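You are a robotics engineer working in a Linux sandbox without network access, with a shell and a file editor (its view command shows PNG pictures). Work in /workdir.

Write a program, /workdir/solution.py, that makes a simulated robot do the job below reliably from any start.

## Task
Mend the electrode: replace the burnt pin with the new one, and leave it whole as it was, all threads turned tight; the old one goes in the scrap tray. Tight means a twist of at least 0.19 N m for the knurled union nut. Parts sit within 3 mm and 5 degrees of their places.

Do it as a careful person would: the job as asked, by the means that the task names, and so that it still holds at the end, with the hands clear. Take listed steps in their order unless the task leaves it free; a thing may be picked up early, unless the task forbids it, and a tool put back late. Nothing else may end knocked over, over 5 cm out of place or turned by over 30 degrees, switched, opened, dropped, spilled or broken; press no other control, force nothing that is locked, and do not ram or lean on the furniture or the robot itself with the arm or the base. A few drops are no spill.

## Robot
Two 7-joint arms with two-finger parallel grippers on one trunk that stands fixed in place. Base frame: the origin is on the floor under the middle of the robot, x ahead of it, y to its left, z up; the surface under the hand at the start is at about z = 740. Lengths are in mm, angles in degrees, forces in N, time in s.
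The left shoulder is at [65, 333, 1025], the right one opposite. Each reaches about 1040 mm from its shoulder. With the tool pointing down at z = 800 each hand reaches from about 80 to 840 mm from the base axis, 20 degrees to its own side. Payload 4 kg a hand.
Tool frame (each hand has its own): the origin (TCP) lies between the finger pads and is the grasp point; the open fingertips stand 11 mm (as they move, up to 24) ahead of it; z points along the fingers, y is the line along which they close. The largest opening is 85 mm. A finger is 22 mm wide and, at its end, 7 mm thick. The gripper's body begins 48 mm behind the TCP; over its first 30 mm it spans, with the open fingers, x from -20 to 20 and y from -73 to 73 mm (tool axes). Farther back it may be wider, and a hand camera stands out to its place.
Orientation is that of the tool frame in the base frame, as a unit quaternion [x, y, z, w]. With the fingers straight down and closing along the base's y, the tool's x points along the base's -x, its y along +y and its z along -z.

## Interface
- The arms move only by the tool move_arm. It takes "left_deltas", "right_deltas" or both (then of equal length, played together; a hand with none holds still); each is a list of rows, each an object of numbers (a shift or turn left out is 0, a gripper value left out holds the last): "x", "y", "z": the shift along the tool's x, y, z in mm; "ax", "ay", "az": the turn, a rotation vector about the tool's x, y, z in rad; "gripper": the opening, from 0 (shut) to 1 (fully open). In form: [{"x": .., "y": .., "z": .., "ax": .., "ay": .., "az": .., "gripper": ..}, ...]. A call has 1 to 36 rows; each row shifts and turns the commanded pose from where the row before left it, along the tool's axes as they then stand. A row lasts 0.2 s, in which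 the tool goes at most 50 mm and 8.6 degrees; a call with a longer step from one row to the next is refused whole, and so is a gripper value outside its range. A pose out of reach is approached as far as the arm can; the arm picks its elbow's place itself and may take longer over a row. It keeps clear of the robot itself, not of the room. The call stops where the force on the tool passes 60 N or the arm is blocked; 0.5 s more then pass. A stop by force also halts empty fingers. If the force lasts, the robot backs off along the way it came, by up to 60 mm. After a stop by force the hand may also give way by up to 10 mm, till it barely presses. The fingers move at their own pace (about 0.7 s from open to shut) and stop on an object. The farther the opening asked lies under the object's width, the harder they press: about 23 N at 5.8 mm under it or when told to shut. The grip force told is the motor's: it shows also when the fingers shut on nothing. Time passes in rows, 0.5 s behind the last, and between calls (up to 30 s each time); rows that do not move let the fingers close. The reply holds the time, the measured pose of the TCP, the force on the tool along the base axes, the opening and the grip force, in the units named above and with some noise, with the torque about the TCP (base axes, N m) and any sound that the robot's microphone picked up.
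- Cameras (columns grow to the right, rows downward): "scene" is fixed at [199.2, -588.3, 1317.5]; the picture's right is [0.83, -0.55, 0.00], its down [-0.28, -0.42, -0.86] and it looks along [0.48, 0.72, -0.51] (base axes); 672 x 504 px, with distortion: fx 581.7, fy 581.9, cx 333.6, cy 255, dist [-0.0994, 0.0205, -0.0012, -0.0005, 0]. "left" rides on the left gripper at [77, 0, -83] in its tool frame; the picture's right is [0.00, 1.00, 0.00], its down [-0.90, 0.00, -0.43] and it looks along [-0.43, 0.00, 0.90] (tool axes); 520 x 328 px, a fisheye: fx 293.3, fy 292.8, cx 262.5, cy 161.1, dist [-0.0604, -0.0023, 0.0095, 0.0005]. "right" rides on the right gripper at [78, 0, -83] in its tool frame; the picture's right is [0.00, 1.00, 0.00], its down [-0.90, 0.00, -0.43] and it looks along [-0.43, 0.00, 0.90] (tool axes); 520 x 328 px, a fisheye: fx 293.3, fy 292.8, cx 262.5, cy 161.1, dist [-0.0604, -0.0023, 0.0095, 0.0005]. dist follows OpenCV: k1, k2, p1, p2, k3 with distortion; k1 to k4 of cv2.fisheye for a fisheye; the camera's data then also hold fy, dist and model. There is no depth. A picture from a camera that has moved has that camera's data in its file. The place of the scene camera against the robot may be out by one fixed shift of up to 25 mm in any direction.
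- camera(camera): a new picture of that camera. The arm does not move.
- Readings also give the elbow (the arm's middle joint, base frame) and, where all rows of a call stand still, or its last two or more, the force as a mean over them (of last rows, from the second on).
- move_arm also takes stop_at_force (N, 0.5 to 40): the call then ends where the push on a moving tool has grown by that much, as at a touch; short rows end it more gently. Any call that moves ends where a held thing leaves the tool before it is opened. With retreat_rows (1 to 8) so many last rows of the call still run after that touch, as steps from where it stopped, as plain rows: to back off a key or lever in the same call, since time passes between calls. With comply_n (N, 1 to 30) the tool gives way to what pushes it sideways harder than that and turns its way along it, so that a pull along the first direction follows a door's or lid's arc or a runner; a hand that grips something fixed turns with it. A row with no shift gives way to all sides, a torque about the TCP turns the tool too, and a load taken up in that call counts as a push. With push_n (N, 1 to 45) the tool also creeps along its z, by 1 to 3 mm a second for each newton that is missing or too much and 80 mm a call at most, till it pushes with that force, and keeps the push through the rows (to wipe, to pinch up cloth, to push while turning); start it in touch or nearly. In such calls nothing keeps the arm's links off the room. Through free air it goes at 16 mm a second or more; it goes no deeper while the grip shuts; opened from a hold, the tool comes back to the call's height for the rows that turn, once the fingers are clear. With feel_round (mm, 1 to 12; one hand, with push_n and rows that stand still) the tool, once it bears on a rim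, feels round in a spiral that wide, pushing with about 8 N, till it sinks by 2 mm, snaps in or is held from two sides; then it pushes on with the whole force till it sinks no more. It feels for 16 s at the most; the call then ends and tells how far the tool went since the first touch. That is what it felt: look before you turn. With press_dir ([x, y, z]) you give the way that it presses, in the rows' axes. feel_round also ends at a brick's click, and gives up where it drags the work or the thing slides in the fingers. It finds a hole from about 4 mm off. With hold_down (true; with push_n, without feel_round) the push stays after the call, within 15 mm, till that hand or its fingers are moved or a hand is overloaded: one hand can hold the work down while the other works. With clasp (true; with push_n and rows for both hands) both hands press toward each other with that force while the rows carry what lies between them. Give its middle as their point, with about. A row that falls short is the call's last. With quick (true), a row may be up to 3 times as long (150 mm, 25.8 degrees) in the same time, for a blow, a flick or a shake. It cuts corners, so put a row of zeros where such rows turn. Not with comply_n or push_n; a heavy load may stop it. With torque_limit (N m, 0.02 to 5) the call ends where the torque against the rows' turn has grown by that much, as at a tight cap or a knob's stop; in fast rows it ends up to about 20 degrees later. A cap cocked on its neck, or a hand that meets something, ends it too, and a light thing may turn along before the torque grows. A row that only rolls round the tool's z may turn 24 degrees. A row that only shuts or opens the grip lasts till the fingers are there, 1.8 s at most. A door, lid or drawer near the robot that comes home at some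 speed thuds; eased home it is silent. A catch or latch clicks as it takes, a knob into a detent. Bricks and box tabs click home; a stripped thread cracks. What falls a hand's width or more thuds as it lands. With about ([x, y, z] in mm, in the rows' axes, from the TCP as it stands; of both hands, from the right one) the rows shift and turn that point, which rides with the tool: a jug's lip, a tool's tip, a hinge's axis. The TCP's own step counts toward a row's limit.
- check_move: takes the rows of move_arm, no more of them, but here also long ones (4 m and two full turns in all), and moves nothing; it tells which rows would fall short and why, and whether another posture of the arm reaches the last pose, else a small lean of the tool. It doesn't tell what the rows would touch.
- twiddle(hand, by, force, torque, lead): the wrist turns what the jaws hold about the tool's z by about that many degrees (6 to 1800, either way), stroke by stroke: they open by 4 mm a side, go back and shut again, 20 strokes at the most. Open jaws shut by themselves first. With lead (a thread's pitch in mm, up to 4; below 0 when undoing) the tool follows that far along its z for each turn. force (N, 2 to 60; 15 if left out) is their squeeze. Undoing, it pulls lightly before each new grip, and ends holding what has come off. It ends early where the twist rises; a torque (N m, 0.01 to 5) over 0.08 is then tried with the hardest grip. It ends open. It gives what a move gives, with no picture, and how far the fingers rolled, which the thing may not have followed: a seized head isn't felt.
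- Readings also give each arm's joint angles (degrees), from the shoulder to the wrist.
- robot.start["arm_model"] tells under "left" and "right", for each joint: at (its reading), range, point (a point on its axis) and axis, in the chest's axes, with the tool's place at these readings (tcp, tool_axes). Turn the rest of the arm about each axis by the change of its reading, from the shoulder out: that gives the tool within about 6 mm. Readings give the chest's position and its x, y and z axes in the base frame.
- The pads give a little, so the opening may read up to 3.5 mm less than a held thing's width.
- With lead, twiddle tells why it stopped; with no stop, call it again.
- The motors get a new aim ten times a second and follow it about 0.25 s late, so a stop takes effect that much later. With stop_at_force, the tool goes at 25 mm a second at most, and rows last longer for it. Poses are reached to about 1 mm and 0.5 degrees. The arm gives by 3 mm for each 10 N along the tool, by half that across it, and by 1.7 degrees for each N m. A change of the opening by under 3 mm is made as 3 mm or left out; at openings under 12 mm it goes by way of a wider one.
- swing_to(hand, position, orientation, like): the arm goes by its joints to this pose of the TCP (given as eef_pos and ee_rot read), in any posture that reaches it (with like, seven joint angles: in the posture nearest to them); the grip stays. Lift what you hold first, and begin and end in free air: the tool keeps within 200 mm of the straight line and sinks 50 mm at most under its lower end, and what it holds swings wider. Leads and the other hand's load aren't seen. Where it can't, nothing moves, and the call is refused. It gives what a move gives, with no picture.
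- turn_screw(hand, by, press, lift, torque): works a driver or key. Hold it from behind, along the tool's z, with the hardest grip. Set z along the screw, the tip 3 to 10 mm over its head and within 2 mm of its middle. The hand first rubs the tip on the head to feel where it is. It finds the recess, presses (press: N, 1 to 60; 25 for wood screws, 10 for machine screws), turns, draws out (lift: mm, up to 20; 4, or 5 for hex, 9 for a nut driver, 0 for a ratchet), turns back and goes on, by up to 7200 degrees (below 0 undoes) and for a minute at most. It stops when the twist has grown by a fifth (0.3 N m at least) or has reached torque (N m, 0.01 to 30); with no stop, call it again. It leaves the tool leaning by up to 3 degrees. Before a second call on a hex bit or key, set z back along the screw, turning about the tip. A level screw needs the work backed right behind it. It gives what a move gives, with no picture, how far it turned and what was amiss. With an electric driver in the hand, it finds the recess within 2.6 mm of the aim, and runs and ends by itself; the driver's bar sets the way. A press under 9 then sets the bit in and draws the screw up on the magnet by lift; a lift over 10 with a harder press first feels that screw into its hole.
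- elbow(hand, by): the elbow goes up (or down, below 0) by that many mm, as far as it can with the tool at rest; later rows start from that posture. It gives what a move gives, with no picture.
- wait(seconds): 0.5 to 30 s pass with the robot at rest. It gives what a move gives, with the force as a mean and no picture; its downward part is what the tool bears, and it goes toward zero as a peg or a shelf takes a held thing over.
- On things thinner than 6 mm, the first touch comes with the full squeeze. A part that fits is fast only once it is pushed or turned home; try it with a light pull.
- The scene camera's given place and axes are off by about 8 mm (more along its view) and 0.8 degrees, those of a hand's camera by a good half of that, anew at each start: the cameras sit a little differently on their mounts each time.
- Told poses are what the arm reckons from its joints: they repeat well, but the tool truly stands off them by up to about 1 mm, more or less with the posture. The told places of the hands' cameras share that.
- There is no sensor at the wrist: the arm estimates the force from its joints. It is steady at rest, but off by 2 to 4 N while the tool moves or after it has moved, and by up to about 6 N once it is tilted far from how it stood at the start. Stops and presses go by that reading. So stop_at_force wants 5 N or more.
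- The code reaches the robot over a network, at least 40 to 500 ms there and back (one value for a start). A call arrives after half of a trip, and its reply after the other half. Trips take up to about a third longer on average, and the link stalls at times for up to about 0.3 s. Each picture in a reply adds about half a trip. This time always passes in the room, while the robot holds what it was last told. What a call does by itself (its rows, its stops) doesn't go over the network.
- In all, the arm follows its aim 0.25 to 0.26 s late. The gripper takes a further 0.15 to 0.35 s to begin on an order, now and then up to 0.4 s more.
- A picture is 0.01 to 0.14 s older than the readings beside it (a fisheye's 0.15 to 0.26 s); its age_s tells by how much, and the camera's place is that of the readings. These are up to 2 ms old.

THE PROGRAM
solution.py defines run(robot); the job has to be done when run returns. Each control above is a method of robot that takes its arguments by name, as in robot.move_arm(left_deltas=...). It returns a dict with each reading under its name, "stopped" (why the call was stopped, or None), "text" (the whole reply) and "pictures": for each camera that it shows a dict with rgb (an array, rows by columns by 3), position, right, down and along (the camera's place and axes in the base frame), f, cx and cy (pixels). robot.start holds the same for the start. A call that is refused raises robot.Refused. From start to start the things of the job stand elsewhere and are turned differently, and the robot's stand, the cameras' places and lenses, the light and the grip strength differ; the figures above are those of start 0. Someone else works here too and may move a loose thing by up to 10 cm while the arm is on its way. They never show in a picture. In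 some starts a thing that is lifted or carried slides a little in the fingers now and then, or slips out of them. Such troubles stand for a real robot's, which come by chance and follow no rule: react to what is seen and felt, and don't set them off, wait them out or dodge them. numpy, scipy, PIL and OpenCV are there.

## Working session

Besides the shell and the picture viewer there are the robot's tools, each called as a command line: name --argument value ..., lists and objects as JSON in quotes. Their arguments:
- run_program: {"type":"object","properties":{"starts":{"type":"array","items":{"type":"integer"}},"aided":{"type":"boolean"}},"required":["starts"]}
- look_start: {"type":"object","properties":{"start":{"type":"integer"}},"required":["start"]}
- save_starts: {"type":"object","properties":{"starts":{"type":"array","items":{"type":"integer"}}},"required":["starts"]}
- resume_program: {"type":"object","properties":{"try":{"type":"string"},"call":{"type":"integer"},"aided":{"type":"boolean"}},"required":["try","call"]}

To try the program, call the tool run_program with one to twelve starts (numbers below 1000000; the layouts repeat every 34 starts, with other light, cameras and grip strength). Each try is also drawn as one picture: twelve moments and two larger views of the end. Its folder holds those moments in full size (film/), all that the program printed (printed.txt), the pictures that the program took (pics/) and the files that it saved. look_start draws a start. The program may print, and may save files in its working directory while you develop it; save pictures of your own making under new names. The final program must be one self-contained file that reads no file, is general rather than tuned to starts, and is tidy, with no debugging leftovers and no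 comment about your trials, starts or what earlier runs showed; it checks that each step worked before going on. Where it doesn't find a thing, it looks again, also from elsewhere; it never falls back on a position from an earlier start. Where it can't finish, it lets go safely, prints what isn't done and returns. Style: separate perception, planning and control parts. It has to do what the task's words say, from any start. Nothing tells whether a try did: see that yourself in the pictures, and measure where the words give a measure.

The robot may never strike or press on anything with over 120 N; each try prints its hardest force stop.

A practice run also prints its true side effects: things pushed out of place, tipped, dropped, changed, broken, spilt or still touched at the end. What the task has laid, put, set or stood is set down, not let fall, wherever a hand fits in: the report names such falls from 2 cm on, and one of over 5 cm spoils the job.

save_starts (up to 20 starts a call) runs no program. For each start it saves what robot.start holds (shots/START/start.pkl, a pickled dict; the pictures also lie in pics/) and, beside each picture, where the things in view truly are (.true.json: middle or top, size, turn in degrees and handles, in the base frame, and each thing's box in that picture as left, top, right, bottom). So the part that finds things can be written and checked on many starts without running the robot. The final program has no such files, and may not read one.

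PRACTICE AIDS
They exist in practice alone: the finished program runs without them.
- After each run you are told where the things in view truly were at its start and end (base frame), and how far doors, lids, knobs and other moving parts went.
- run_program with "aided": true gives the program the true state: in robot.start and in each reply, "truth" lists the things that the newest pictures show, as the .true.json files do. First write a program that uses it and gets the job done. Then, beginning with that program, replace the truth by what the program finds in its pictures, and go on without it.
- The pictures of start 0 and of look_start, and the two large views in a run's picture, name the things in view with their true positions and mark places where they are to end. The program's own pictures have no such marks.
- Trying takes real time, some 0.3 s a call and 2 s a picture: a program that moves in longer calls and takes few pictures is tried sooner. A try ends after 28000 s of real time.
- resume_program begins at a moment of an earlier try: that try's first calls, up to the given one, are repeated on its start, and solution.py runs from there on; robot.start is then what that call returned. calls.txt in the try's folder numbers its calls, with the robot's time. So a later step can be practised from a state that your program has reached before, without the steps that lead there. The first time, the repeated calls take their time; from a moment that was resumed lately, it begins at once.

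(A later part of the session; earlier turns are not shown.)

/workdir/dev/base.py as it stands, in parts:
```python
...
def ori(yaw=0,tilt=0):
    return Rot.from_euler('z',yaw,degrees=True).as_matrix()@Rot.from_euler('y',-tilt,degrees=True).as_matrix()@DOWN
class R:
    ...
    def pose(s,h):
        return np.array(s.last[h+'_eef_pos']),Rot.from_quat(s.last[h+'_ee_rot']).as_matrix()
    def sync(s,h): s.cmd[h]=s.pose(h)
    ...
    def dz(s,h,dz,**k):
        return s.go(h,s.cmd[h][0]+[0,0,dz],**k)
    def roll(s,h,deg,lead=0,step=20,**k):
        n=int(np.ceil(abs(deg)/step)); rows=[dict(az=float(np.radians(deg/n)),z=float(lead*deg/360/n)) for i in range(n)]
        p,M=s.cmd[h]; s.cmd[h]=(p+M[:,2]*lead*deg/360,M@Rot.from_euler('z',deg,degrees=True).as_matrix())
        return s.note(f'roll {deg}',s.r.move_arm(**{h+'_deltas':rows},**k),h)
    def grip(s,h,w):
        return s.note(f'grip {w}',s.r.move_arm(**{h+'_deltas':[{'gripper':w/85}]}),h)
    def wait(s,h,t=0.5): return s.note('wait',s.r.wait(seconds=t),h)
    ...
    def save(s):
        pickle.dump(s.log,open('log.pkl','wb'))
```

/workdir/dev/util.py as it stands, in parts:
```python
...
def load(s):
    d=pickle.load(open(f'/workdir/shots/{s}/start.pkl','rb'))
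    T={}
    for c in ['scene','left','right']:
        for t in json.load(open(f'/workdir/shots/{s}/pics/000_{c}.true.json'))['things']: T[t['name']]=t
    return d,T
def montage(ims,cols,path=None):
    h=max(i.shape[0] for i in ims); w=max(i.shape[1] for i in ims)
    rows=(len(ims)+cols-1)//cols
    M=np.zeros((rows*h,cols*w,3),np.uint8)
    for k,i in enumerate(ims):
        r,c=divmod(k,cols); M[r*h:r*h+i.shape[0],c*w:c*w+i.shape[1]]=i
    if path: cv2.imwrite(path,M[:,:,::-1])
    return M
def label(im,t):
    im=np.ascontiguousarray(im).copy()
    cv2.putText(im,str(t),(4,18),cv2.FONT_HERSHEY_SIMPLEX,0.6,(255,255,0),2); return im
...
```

View /workdir/pics/a.png

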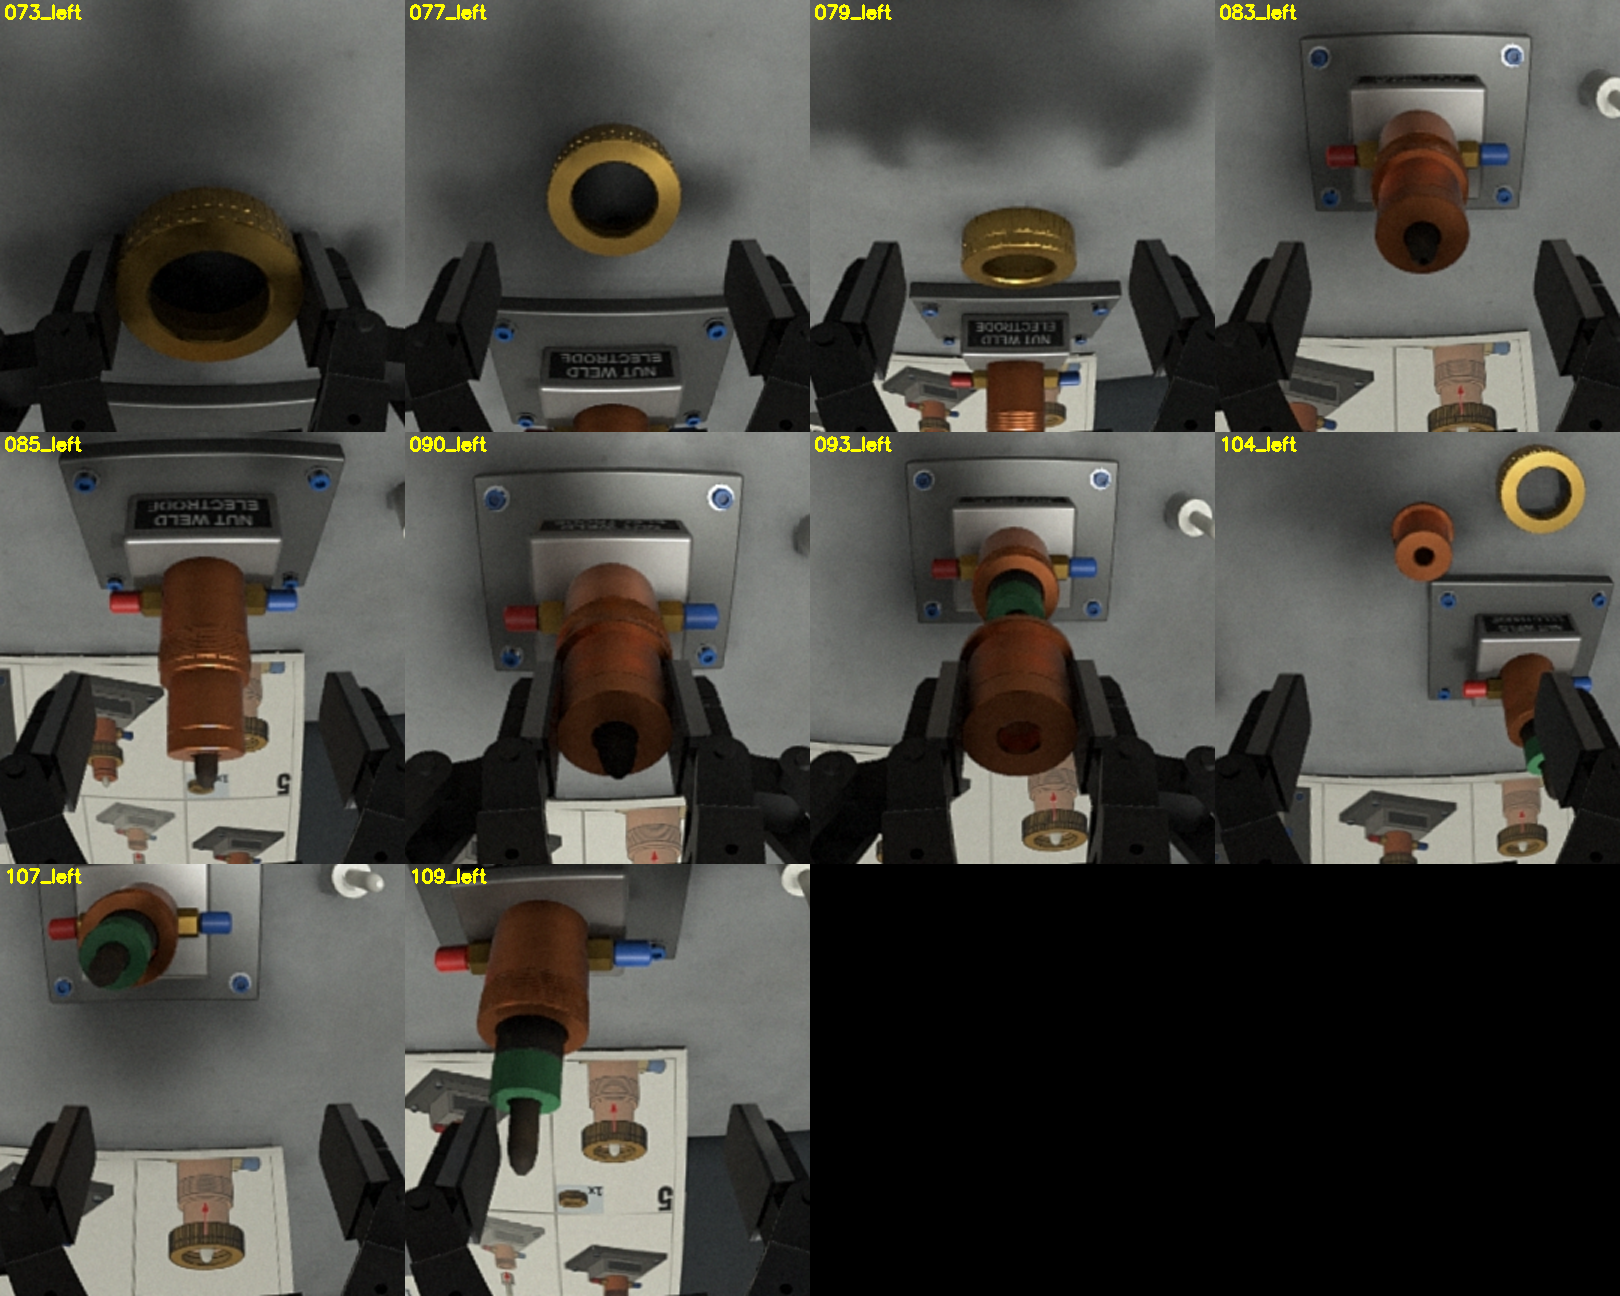

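View /workdir/pics/b.png

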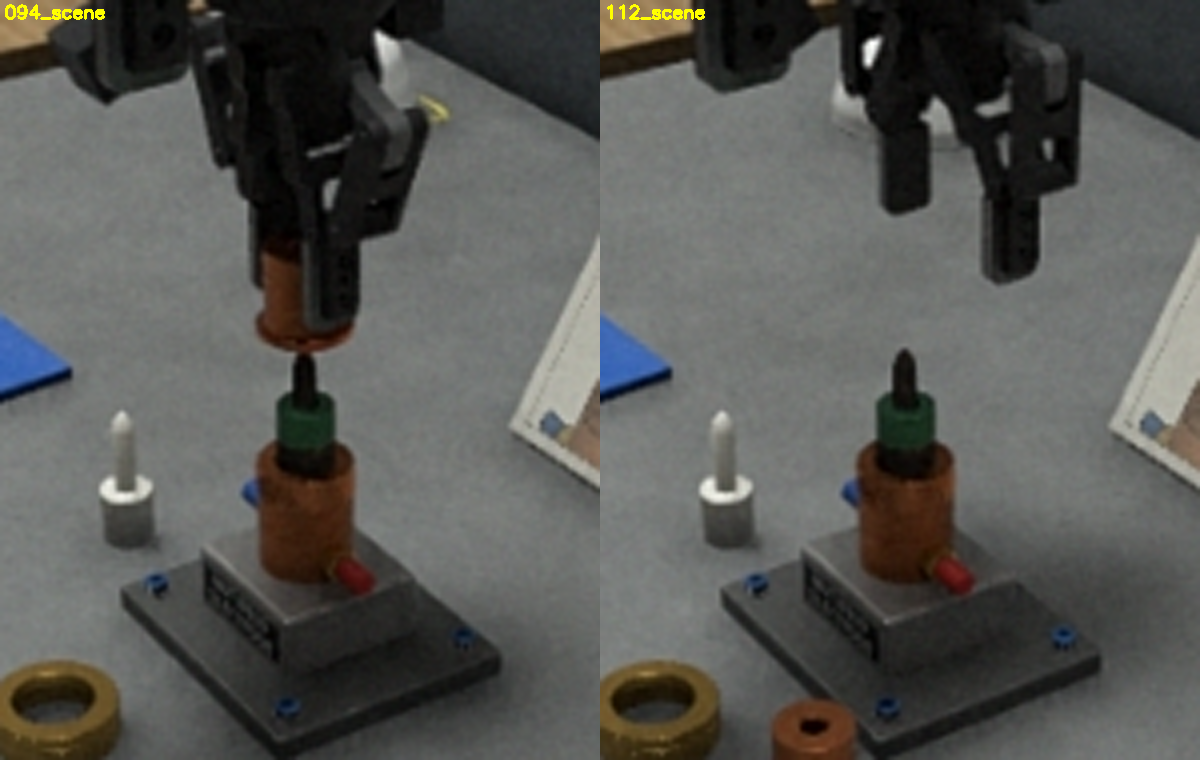

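```bash
cd /workdir; cat > dev/e4.py <<'E'
def run(robot):
    r=R(robot); h='left'; r.verbose=False
    E=np.array([640,100,0.])
    ALL=('nut','head','sleeve','burnt')
    def snap(tag):
        rep=r.r.camera(camera=h); r.log.append(('cam '+tag,rep,r.last))
    def go(p,M=None,**k):
        r.go(h,p,M,still=2,**k)
    def settle():
        r.wait(h); r.sync(h)
    def play(tag):
        p0=r.cmd[h][0].copy(); out=[]
        for d in ([3,0,0],[-3,0,0],[0,3,0],[0,-3,0]):
            r.go(h,p0+d,step=1,still=3); out.append((np.round(r.pose(h)[0]-E,1)[:2].tolist(),r.last['left_mean force'][:2]))
            r.go(h,p0,step=1.5)
        print(tag,out)
    def place(xy,z):
        go([xy[0],xy[1],935],ori(0)); r.go(h,[xy[0],xy[1],z+8],step=30)
        r.go(h,[xy[0],xy[1],z-6],step=2,stop_at_force=5); r.sync(h); print('placed at',r.pose(h)[0],r.last['stopped']); snap('placed')
        r.grip(h,70); go([xy[0],xy[1],z+50],step=20); snap('bench')
        go([xy[0]-70,xy[1],z+50],ori(0,35)); snap('bench')
        go([xy[0],xy[1],935],ori(0)); settle()
    def view(tag):
        go(E+[0,0,905],ori(0)); snap(tag)
        go(E+[-50,0,880],ori(0,40)); snap(tag)
        go(E+[0,0,915],ori(0)); settle()
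    r.go('right',[350,-450,1050])
    for yaw,off,z,tilt in [(0,0,930,0),(0,-40,930,0),(0,0,900,0),(-45,0,910,0),(-90,0,910,0),(-135,0,910,0),(-179,0,910,0),(-90,-30,900,20),(0,-50,890,30),(0,30,930,0)]:
        M=ori(yaw,tilt); go(E+[0,0,z]-off*ori(yaw)[:,0],M); snap('whole')
    go(E+[0,0,930],ori(0)); settle()
    r.go(h,E+[0,0,843],ori(0),grip=66,step=20)
    for k in range(8):
        r.roll(h,270,step=24); r.grip(h,0); r.roll(h,-270,lead=1.5,step=24)
        if k>=5:
            r.dz(h,3,still=3); print(k,r.last['left_mean force'])
            if r.last['left_mean force'][2]>-2.5: break
            r.dz(h,-3)
        r.grip(h,66)
    r.dz(h,4,still=2); settle(); snap('held nut'); play('nut')
    r.dz(h,70,step=15); snap('held nut')
    place([500,200],760)
    view('head on')
    r.go(h,E+[0,0,866],grip=55,step=15); r.grip(h,0)
    r.dz(h,4,step=3,still=2); snap('held head'); play('head'); r.dz(h,60,step=15); snap('held head')
    place([500,100],776)
    view('sleeve on')
    r.go(h,E+[0,0,869],grip=45,step=15); r.grip(h,0); print('sleeve w',r.last['left_grip_width'])
    r.dz(h,4,step=3,still=2); snap('held sleeve'); play('sleeve'); r.dz(h,50,step=15); snap('held sleeve')
    place([500,0],767)
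    view('pin on')
    r.go(h,E+[0,0,857],grip=45,step=15); r.grip(h,0); print('pin w',r.last['left_grip_width'])
    r.dz(h,2,step=3,still=2); snap('held pin'); play('pin'); r.dz(h,50,step=15); snap('held pin')
    place([420,100],781)
    view('empty')
    go([616,214,830],ori(0),grip=85); snap('new')
    go([616-60,214,810],ori(0,35)); snap('new')
    go([616,214,930],ori(0))
    r.save()
E
cat dev/base.py dev/e4.py > solution.py
```

```text
(no output)
```

run_program --starts '[0]' --aided true

```text
start 0: the program ran to its end; ended at 284 s after 176 calls; force stops 0; side effects: none; picture: runs/006_start0/film.png
truly, at the start (base frame, mm): new pin middle [616.0, 214.0, 772.0], turned -110.0 degrees; copper head middle [640.0, 100.0, 848.0], turned -90.0 degrees; knurled union nut middle [640.0, 100.0, 831.0], turned -90.0 degrees; burnt pin middle [640.0, 100.0, 848.0], turned -90.0 degrees; tray top [651.0, -235.0, 744.0], turned -89.0 degrees; blue pad middle [620.0, 400.0, 744.0], turned -86.0 degrees
truly, at the end (base frame, mm): new pin middle [616.0, 214.0, 772.0], turned -110.0 degrees; insulating sleeve middle [500.0, 0.0, 747.0], turned -88.0 degrees; copper head middle [501.0, 99.0, 758.0], turned -90.0 degrees; knurled union nut middle [501.0, 200.0, 749.0], turned 89.0 degrees; burnt pin middle [420.0, 99.0, 772.0], turned -89.0 degrees; tray top [651.0, -235.0, 744.0], turned -89.0 degrees; blue pad middle [620.0, 400.0, 744.0], turned -86.0 degrees; leaflet middle [914.0, -17.0, 873.0], turned -89.0 degrees
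5 [0.7, -0.08, -0.18]
nut [([2.3, 0.2], [-4.33, 0.6]), ([-2.1, -0.2], [0.6, -0.18]), ([0.1, 2.0], [-0.43, -3.0]), ([0.6, -1.6], [-0.83, 1.14])]
placed at [500.5 199.8 761.7] stopped in row 6 (left hand): the force on the tool changed by as much as was asked; the commanded pose now lies on the row's line, as far along as the tool got
head [([1.3, -0.1], [-3.83, 1.2]), ([-1.7, -0.1], [3.38, 1.52]), ([-0.4, 1.3], [1.51, -1.25]), ([0.0, -1.5], [-0.44, 3.29])]
placed at [500.5  98.9 775.4] stopped in row 7 (left hand): the force on the tool changed by as much as was asked; the commanded pose now lies on the row's line, as far along as the tool got
sleeve w 24.0
sleeve [([1.9, 0.3], [-3.5, -1.29]), ([-2.4, 0.1], [1.87, -0.9]), ([-0.1, 2.2], [-0.98, -3.26]), ([0.1, -1.9], [-0.91, 0.51])]
placed at [4.994e+02 1.000e-01 7.671e+02] stopped in row 7 (left hand): the force on the tool changed by as much as was asked; the commanded pose now lies on the row's line, as far along as the tool got
pin w 24.0
pin [([0.7, 0.1], [-6.53, 0.35]), ([-0.6, -0.2], [5.78, -0.03]), ([0.1, 0.6], [-0.04, -3.68]), ([0.1, -0.7], [-0.45, 2.91])]
placed at [420.2  99.  780.9] stopped in row 6 (left hand): the force on the tool changed by as much as was asked; the commanded pose now lies on the row's line, as far along as the tool got
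```

```bash
cd /workdir/dev; python3 -c "
from util import *
import pickle
L=[l for l in pickle.load(open('../runs/006_start0/log.pkl','rb')) if l[0].startswith('cam')]
pickle.dump(L,open('cams006.pkl','wb'))
print([(i,l[0][4:]) for i,l in enumerate(L)])
def c(i,b,s): 
    im=L[i][1]['pictures']['left']['rgb'][b[1]:b[3],b[0]:b[2]]
    im=(255*(im/255.)**0.7).astype(np.uint8)
    return label(cv2.resize(im,None,fx=s,fy=s,interpolation=cv2.INTER_CUBIC),i)
montage([c(8,(195,70,335,310),2.8),c(16,(195,70,335,310),2.8),c(23,(195,70,335,310),2.8),c(30,(195,70,335,310),2.8),c(36,(195,70,335,310),2.8),c(35,(195,70,335,310),2.8),c(29,(195,70,335,310),2.8),c(38,(195,70,335,310),2.8)],4,'../pics/a.png')
"
```

```text
[(0, 'whole'), (1, 'whole'), (2, 'whole'), (3, 'whole'), (4, 'whole'), (5, 'whole'), (6, 'whole'), (7, 'whole'), (8, 'whole'), (9, 'whole'), (10, 'held nut'), (11, 'held nut'), (12, 'placed'), (13, 'bench'), (14, 'bench'), (15, 'head on'), (16, 'head on'), (17, 'held head'), (18, 'held head'), (19, 'placed'), (20, 'bench'), (21, 'bench'), (22, 'sleeve on'), (23, 'sleeve on'), (24, 'held sleeve'), (25, 'held sleeve'), (26, 'placed'), (27, 'bench'), (28, 'bench'), (29, 'pin on'), (30, 'pin on'), (31, 'held pin'), (32, 'held pin'), (33, 'placed'), (34, 'bench'), (35, 'bench'), (36, 'empty'), (37, 'empty'), (38, 'new'), (39, 'new')]
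```

View /workdir/pics/a.png

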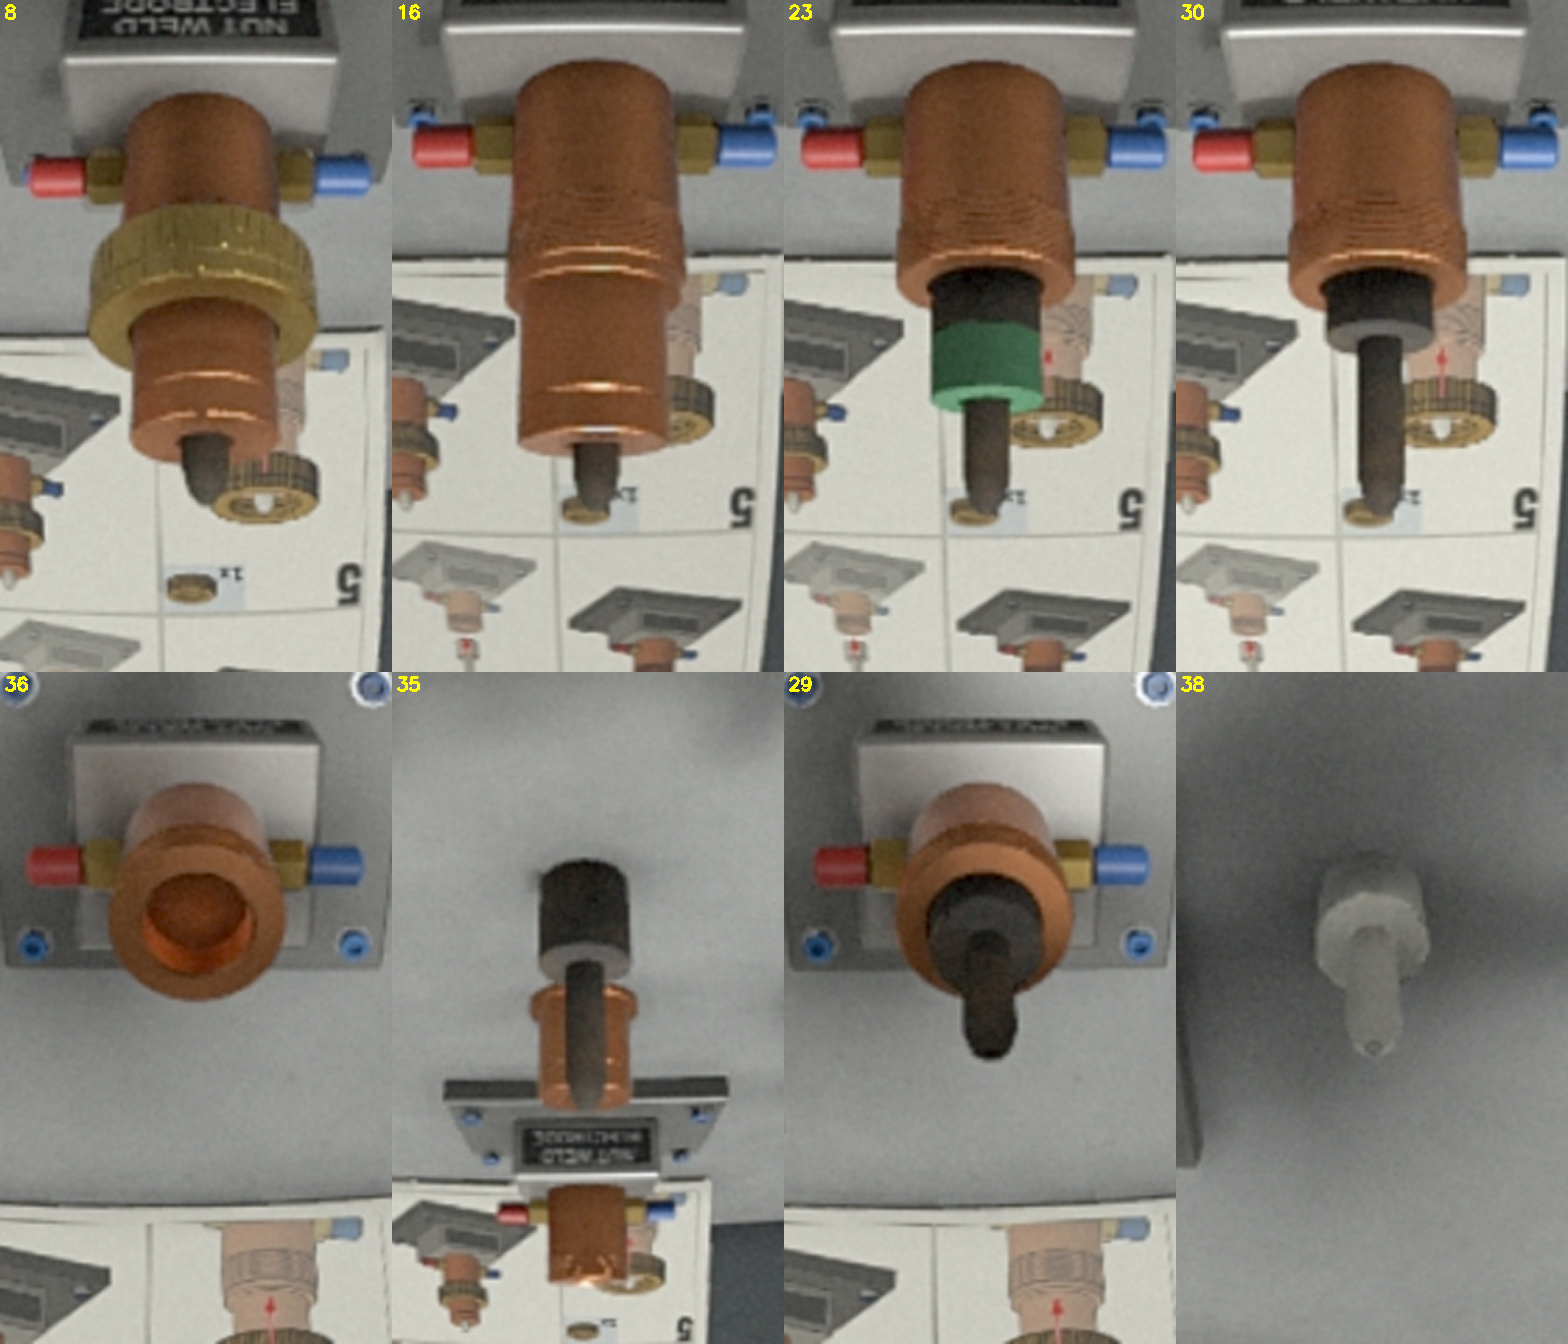

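```bash
cd /workdir/dev; cat > p0.py <<'E'
import numpy as np, cv2
from scipy.spatial.transform import Rotation
UP=np.array([0.,0,1])
def unit(v): 
    v=np.asarray(v,float); return v/np.linalg.norm(v,axis=-1,keepdims=True)
def turn(rv): return Rotation.from_rotvec(rv).as_matrix()
class Cam:
    def __init__(s,pic,mount=np.zeros(6)):
        A=np.array([pic['right'],pic['down'],pic['along']]).T
        A=Rotation.from_matrix(A).as_matrix()
        s.eye=pic['position']+A@mount[:3]; s.A=A@turn(np.radians(mount[3:]))
        s.f=np.array([pic['f'],pic['fy']]); s.c=np.array([pic['cx'],pic['cy']]); s.k=pic['dist']
    def project(s,P):
        q=(P-s.eye)@s.A; r=np.hypot(q[...,0],q[...,1])+1e-9; t=np.arctan2(r,q[...,2]); t2=t*t;k=s.k
        return q[...,:2]*(t*(1+t2*(k[0]+t2*(k[1]+t2*(k[2]+t2*k[3]))))/r)[...,None]*s.f+s.c
    def rays(s,uv):
        d=(np.asarray(uv,float)-s.c)/s.f; td=np.linalg.norm(d,axis=-1)+1e-9; t=td.copy();k=s.k
        for _ in range(8):
            t2=t*t; t=td/(1+t2*(k[0]+t2*(k[1]+t2*(k[2]+t2*k[3]))))
        return np.concatenate([d*(np.sin(t)/td)[...,None],np.cos(t)[...,None]],-1)@s.A.T
    def on(s,uv,z):
        d=s.rays(uv); return s.eye+d*((z-s.eye[2])/d[...,2])[...,None]
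def sample(img,uv):
    sh=uv.shape[:-1]; m=uv.reshape(-1,uv.shape[-2],2).astype(np.float32)
    return cv2.remap(img,m,None,cv2.INTER_CUBIC,borderMode=cv2.BORDER_REPLICATE).reshape(*sh,-1)
def find_edges(img,uv,n,reach):
    s=np.arange(-reach-1,reach+1.01,0.25); t=n[:,::-1]*[1,-1]
    prof=sum(sample(img,uv[:,None]+s[None,:,None]*n[:,None]+k*t[:,None]) for k in(-1,0,1))/3
    g=np.linalg.norm(prof[:,4:]-prof[:,:-4],axis=-1); s=s[2:-2]
    pk=(g[:,1:-1]>=g[:,:-2])&(g[:,1:-1]>g[:,2:])
    sc=np.where(pk,g[:,1:-1]*np.exp(-.5*(s[1:-1]/reach)**2),0); i=sc.argmax(1)+1; a=np.arange(len(uv))
    l,c,r=g[a,i-1],g[a,i],g[a,i+1]
    return s[i]+0.125*(l-r)/np.minimum(l-2*c+r,-1e-9), np.where(sc.max(1)>0,c,0)
def tone(rgb): return cv2.GaussianBlur(np.log(rgb.astype(np.float32)+25),(0,0),0.6)
def circle(c,r,a0=0,a1=360,n=60):
    a=np.radians(np.linspace(a0,a1,n,endpoint=False)); 
    return c+r*np.c_[np.cos(a),np.sin(a),0*a], np.c_[-np.sin(a),np.cos(a),0*a]
E
cat > t1.py <<'E'
from p0 import *; from util import *
from scipy.optimize import least_squares
L=pickle.load(open('cams006.pkl','rb'))
pics=[l[1]['pictures']['left'] for l in L]
# top-down rectified views of the whole electrode at the nut's top plane, nominal mounts
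ims=[]
for i in range(10):
    c=Cam(pics[i]); im=pics[i]['rgb']; s=3
    big=cv2.resize((255*(im/255.)**.7).astype(np.uint8),None,fx=s,fy=s,interpolation=cv2.INTER_CUBIC)
    for r,z in[(26,840),(16,866),(26,822),(20,778)]:
        uv=c.project(circle(np.array([640,100,z]),r)[0])
        for p in uv: cv2.circle(big,tuple(((p+.5)*s-.5).round().astype(int)),1,(0,255,255),-1)
    u=(c.project(np.array([640,100,840.]))*s).astype(int)
    ims.append(label(big[max(0,u[1]-220):u[1]+200,u[0]-160:u[0]+160],i))
montage(ims,5,'../pics/a.png')
E
python3 t1.py
```

```text
(no output)
```

View /workdir/pics/a.png

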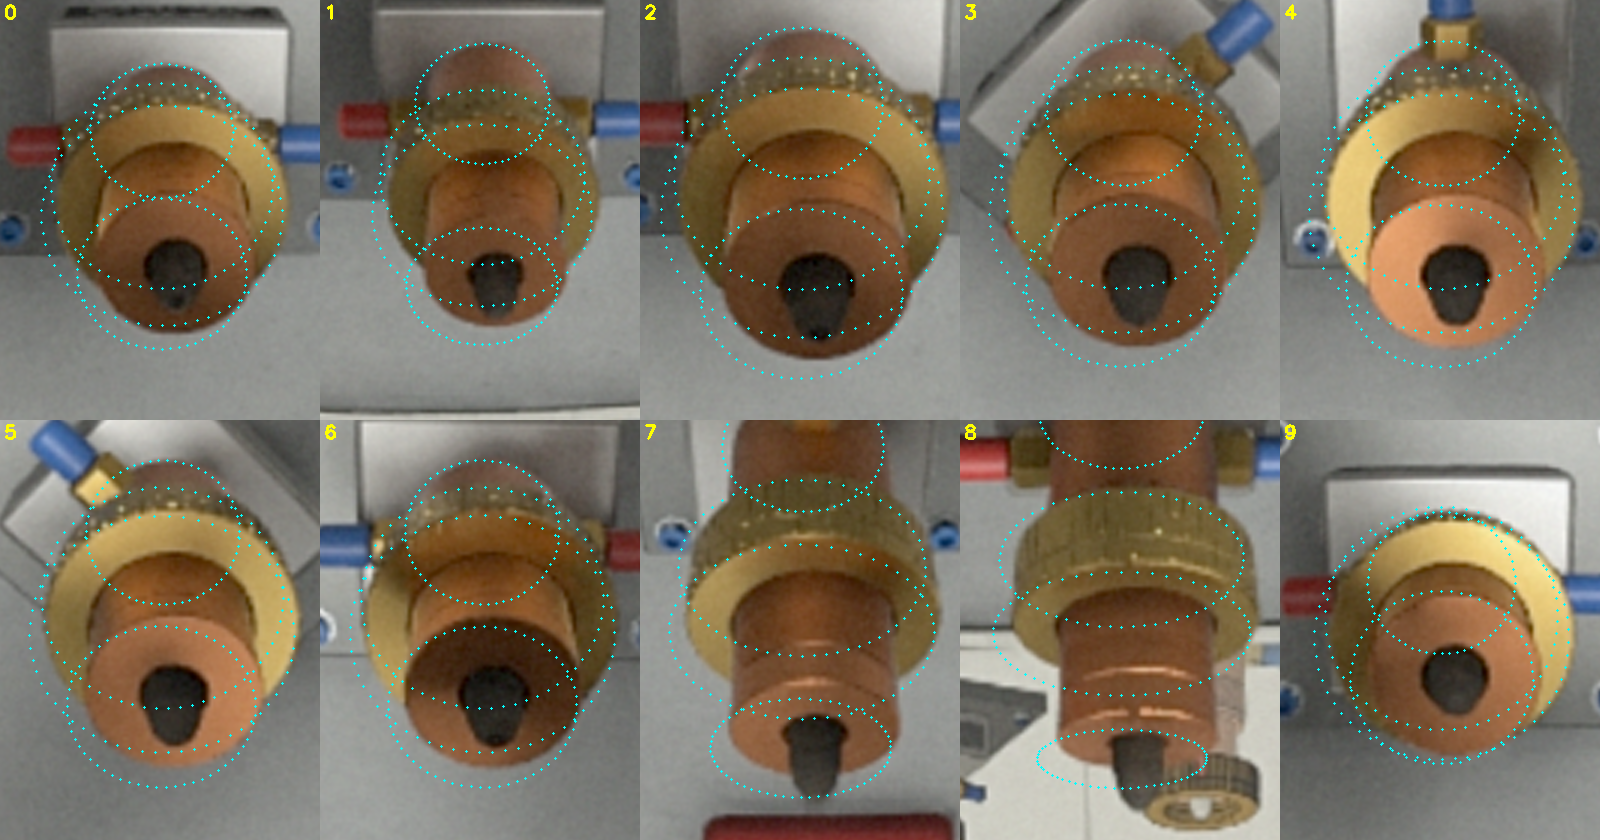

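```bash
cd /workdir/dev; cat > geom.py <<'E'
"""Replaces the burnt pin of a nut weld electrode."""
from collections import namedtuple

import cv2
import numpy as np
from scipy.spatial.transform import Rotation

# =============================================================================
# Geometry (mm, base frame unless said otherwise)
# =============================================================================

UP = np.array([0.0, 0.0, 1.0])


def unit(v):
    v = np.asarray(v, float)
    return v / (np.linalg.norm(v, axis=-1, keepdims=True) + 1e-12)


def rotation(axis, degrees):
    return Rotation.from_rotvec(np.radians(degrees) * unit(axis)).as_matrix()


def angle_between(a, b):
    return float(np.degrees(np.arccos(np.clip(unit(a) @ unit(b), -1, 1))))


def level(degrees):
    """The horizontal unit vector with this heading."""
    return np.array([np.cos(np.radians(degrees)), np.sin(np.radians(degrees)), 0.0])


def heading(v):
    return float(np.degrees(np.arctan2(v[1], v[0])))


def apart(a, b):
    """The distance of two places, seen from above."""
    return float(np.hypot(a[0] - b[0], a[1] - b[1]))


def at_height(place, z):
    return np.array([place[0], place[1], z], float)


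class Shape:
    """A turned part: its section as (radius, height), the rims that show as edges, and
    the flanks (radius, height, radius, height) that form its outline."""
    CELL = 0.2

    def __init__(self, section, rims, flanks):
        section = np.array(section, float)
        self.rims, self.flanks = rims, flanks
        self.radius, self.height = section.max(axis=0)
        grid = np.zeros((int(self.height / self.CELL) + 8, int(self.radius / self.CELL) + 8), np.uint8)
        cv2.fillPoly(grid, [np.round(section / self.CELL + [0, 3]).astype(np.int32)], 1)
        self.core = cv2.erode(grid, np.ones((3, 3), np.uint8)).astype(bool)


class Body(namedtuple("Body", "shape foot axis")):
    """A shape in space: the middle of its lower face, and its axis."""

    @property
    def middle(self):
        return self.foot + self.axis * self.shape.height / 2

    def contains(self, points):
        offset = points - self.foot
        z = offset @ self.axis
        r = np.sqrt(np.maximum((offset * offset).sum(-1) - z * z, 0))
        core = self.shape.core
        row = np.clip(np.round(z / Shape.CELL + 3), 0, core.shape[0] - 1).astype(int)
        col = np.clip(np.round(r / Shape.CELL), 0, core.shape[1] - 1).astype(int)
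        return core[row, col]

    def surface(self, marks, eye):
        """Points for marks (radius, height, angle round the axis from the side facing eye)."""
        side = unit(np.cross(self.axis, eye - self.foot))
        front = np.cross(side, self.axis)
        r, z, phi = marks.T[:, :, None]
        return self.foot + z * self.axis + r * (np.cos(phi) * front + np.sin(phi) * side)

    def edge_marks(self, eye, spacing):
        """Marks on the rims and on the outline seen from eye, each with a neighbour along its edge."""
        marks, steps = [], []
        for r, z in self.shape.rims:
            count = max(8, int(2 * np.pi * r / spacing))
            marks += [(r, z, phi) for phi in np.linspace(-np.pi, np.pi, count, endpoint=False)]
            steps += [(0, 0, 0.01)] * count
        rise = (eye - self.foot) @ self.axis
        reach = np.linalg.norm(np.cross(eye - self.foot, self.axis)) + 1e-6
        for r0, z0, r1, z1 in self.shape.flanks:
            slope = (r1 - r0) / (z1 - z0)
            cosine = (r0 + slope * (rise - z0)) / reach
            if abs(cosine) < 0.95:
                count = max(1, int((z1 - z0) * min(1, reach / abs(rise)) / spacing))
                for z in z0 + (np.arange(count) + 0.5) * (z1 - z0) / count:
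                    marks += [(r0 + slope * (z - z0), z, s * np.arccos(cosine)) for s in (-1, 1)]
                    steps += [(0.1 * slope, 0.1, 0)] * 2
        return np.array(marks), np.array(marks) + steps

E
cat > t2.py <<'E'
from geom import *; from p0 import Cam,find_edges,tone; from util import *
L=pickle.load(open('cams006.pkl','rb'))
pics=[l[1]['pictures']['left'] for l in L]; tones=[tone(p['rgb']) for p in pics]
G=dict(nr=25.7,nz=17.7,nh=16.8,nb=0.3,nR=26.,hr=15.8,hz=35.8,hh=5.6,hR=16.,hf=19.5,hfz=4.,sr=12.,sz=14.,sh=5.5,pr=12.,pz=26.,ps=5.,pt=2.,ptz=64.,Hr=20.,Hb=12.6,Hz=54.,HR=19.,H0=2.)
def shapes(g):
    g=namedtuple('g',g)(**g)
    return dict(nut=Shape([(20,0),(g.nr,0),(g.nr,17.7),(g.nh,17.7),(g.nh,13),(20,13)],[(g.nr,g.nz),(g.nh,18),(g.nr,g.nb)],[(g.nR,2,g.nR,16)]),
     head=Shape([(12.7,0),(g.hf,0),(g.hf,g.hfz),(g.hr,g.hfz),(g.hr,g.hz),(g.hh,g.hz),(g.hh,27),(12.7,27)],[(g.hr,g.hz),(g.hh,36),(g.hf,g.hfz)],[(g.hR,5,g.hR,34)]),
     sleeve=Shape([(g.sh,0),(12,0),(12,14),(g.sh,14)],[(g.sr,g.sz),(g.sh,14),(g.sr,0)],[(g.sr,0,g.sr,14)]),
     pin=Shape([(0,0),(12,0),(12,26),(5,26),(5,55),(2,64),(0,64)],[(g.pr,g.pz),(g.pr,0),(g.pt,g.ptz)],[(g.pr,0,g.pr,26),(g.ps,27,g.ps,54)]),
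     holder=Shape([(0,0),(19,0),(19,42),(g.Hr,42),(g.Hr,g.Hz),(g.Hb,g.Hz),(g.Hb,40),(0,40)],[(g.Hr,g.Hz),(g.Hb,g.Hz),(g.HR,g.H0)],[(g.HR,3,g.HR,40)]))
Z=dict(nut=822,head=830,sleeve=842,pin=816,holder=776)
SC={i:['nut','head','pin','holder'] for i in range(10)}
SC.update({15:['head','pin','holder'],16:['head','pin','holder'],22:['sleeve','pin','holder'],23:['sleeve','pin','holder'],29:['pin','holder'],30:['pin','holder'],36:['holder'],37:['holder']})
def solve(x,free,reach,views):
    def unpack(x):
        g=dict(G); g.update(zip(free,x[9:])); return x[:6],np.array([640,100,0.])+x[6:9],g
    m,E,g=unpack(x); S=shapes(g); obs=[]
    for i in views:
        c=Cam(pics[i],m); B=[Body(S[n],E+Z[n]*UP,UP) for n in SC[i]]
        rows=[]
        for n,b in zip(SC[i],B):
            mk,nb=b.edge_marks(c.eye,2.0); P=b.surface(mk,c.eye)
            path=P[:,None]+unit(c.eye-P)[:,None]*np.arange(1.,80,1)[:,None]
            ok=~np.any([o.contains(path).any(1) for o in B],0)
            uv=c.project(P); t=unit(c.project(b.surface(nb,c.eye))-uv); rows.append([i,n,mk,ok,uv,t[:,::-1]*[1,-1]])
        if reach>8:
            uv=np.vstack([r[4][r[3]] for r in rows]); nn=np.vstack([r[5][r[3]] for r in rows])
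            gx=cv2.Sobel(tones[i],-1,1,0)/8; gy=cv2.Sobel(tones[i],-1,0,1)/8
            sh=np.stack(np.meshgrid(np.arange(-reach,reach+1),np.arange(-reach,reach+1)),-1).reshape(-1,2)
            q=(uv[None]+sh[:,None]).round().astype(int); a,b_=np.clip(q[...,1],0,327),np.clip(q[...,0],0,519)
            gg=np.linalg.norm(gx[a,b_]*nn[:,:1]+gy[a,b_]*nn[:,1:],axis=-1); best=sh[(gg/(gg+.1)).mean(1).argmax()]
        for r in rows:
            if not r[3].any(): continue
            uv,nn=r[4][r[3]],r[5][r[3]]
            if reach>8: d,s=nn@best,np.ones(len(uv))
            else: d,s=find_edges(tones[i],uv,nn,reach)
            obs.append((i,r[1],r[2],r[3],uv+d[:,None]*nn,nn,np.minimum(s/.12,1)))
    S0=S
    def res(x):
        m,E,g=unpack(x); S=shapes(g) if free else S0; out=[]
        for i,n,mk,ok,tg,nn,w in obs:
            c=Cam(pics[i],m); b=Body(S[n],E+Z[n]*UP,UP); mk2=mk.copy()
            for (r0,z0),(r1,z1) in zip(S0[n].rims,S[n].rims): mk2[(mk[:,0]==r0)&(mk[:,1]==z0),:2]=r1,z1
            isrim=np.any([(mk[:,0]==r0)&(mk[:,1]==z0) for r0,z0 in S0[n].rims],0)
            for f0,f1 in zip(S0[n].flanks,S[n].flanks): mk2[~isrim&(mk[:,0]==f0[0])&(mk[:,1]>f0[1])&(mk[:,1]<f0[3]),0]=f1[0]
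            out.append(((c.project(b.surface(mk2[ok],c.eye))-tg)*nn).sum(1))
        return np.concatenate(out)
    w0=np.concatenate([o[6] for o in obs]); r=res(x); J=np.array([(res(x+1e-2*e)-r)/1e-2 for e in np.eye(len(x))]).T
    sig=np.r_[3,3,3,.4,.4,.4,20,20,.3,np.ones(len(free))*1.]; x0=np.r_[np.zeros(9),[G[k] for k in free]]; dx=0*x
    for it in range(8):
        w=w0/(1+((r+J@dx)/(max(.5,reach/4)))**2)/4
        dx=-np.linalg.solve(J.T@(J*w[:,None])+np.diag(sig**-2.),J.T@(w*r)+(x+dx*0-x0)/sig**2)
    print(reach,np.round((x+dx)[:9],2),'med',np.median(abs(r+J@dx)).round(2))
    return x+dx,obs
x=np.zeros(9)
for reach in(20,5,3,2,2): x,obs=solve(x,[],reach,range(10))
free=list(G); x=np.r_[x,[G[k] for k in free]]
for reach in(3,2,2,2): x,obs=solve(x,free,reach,SC)
print({k:round(float(v),2) for k,v in zip(free,x[9:])})
pickle.dump(x[:9],open('mount006.pkl','wb'))
ims=[]
for i in (2,8,16,22,23,30,36,15):
    s=4;big=cv2.resize((255*(pics[i]['rgb']/255.)**.7).astype(np.uint8),None,fx=s,fy=s,interpolation=cv2.INTER_CUBIC)
    c=Cam(pics[i],x[:6]); g=dict(zip(free,x[9:])); S=shapes(g)
    for o in obs:
        if o[0]==i:
            b=Body(S[o[1]],np.array([640,100,Z[o[1]]])+x[6:9],UP)
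            for p in c.project(b.surface(o[2][o[3]],c.eye)): cv2.circle(big,tuple(((p+.5)*s-.5).round().astype(int)),1,(0,255,255),-1)
    u=(c.project(np.array([640,100,833.]))*s).astype(int)
    ims.append(label(big[max(0,u[1]-340):u[1]+330,u[0]-190:u[0]+190],i))
montage(ims,4,'../pics/a.png')
E
time python3 t2.py
```

```text
20 [-0.25 -0.91 -0.22 -0.81 -0.66  0.07  0.12  0.39 -1.14] med 0.5
5 [-1.83  1.18 -6.43 -0.27 -0.1   0.39  0.19  0.44  0.02] med 0.57
3 [-2.11  1.43 -6.85 -0.18 -0.03  0.38  0.17  0.45 -0.04] med 0.49
2 [-2.13  1.47 -6.89 -0.17 -0.02  0.36  0.17  0.45 -0.09] med 0.46
2 [-2.15  1.49 -6.91 -0.16 -0.02  0.35  0.16  0.45 -0.08] med 0.46
3 [-2.01  0.3  -7.32 -0.52 -0.06  0.4   0.21  0.45  0.04] med 0.45
2 [-2.05  0.18 -7.49 -0.56 -0.04  0.39  0.24  0.45  0.14] med 0.39
2 [-2.02  0.2  -7.49 -0.56 -0.05  0.4   0.23  0.45  0.14] med 0.39
2 [-1.99  0.2  -7.47 -0.55 -0.06  0.4   0.24  0.45  0.14] med 0.39
{'nr': 25.78, 'nz': 17.98, 'nh': 17.14, 'nb': -0.01, 'nR': 26.09, 'hr': 15.83, 'hz': 35.45, 'hh': 6.21, 'hR': 15.99, 'hf': 19.04, 'hfz': 4.07, 'sr': 11.94, 'sz': 13.37, 'sh': 5.73, 'pr': 11.97, 'pz': 25.47, 'ps': 5.04, 'pt': 1.44, 'ptz': 63.95, 'Hr': 19.58, 'Hb': 12.51, 'Hz': 53.6, 'HR': 19.45, 'H0': 5.53}
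real	0m3.229s
user	0m3.604s
sys	0m0.178s
```

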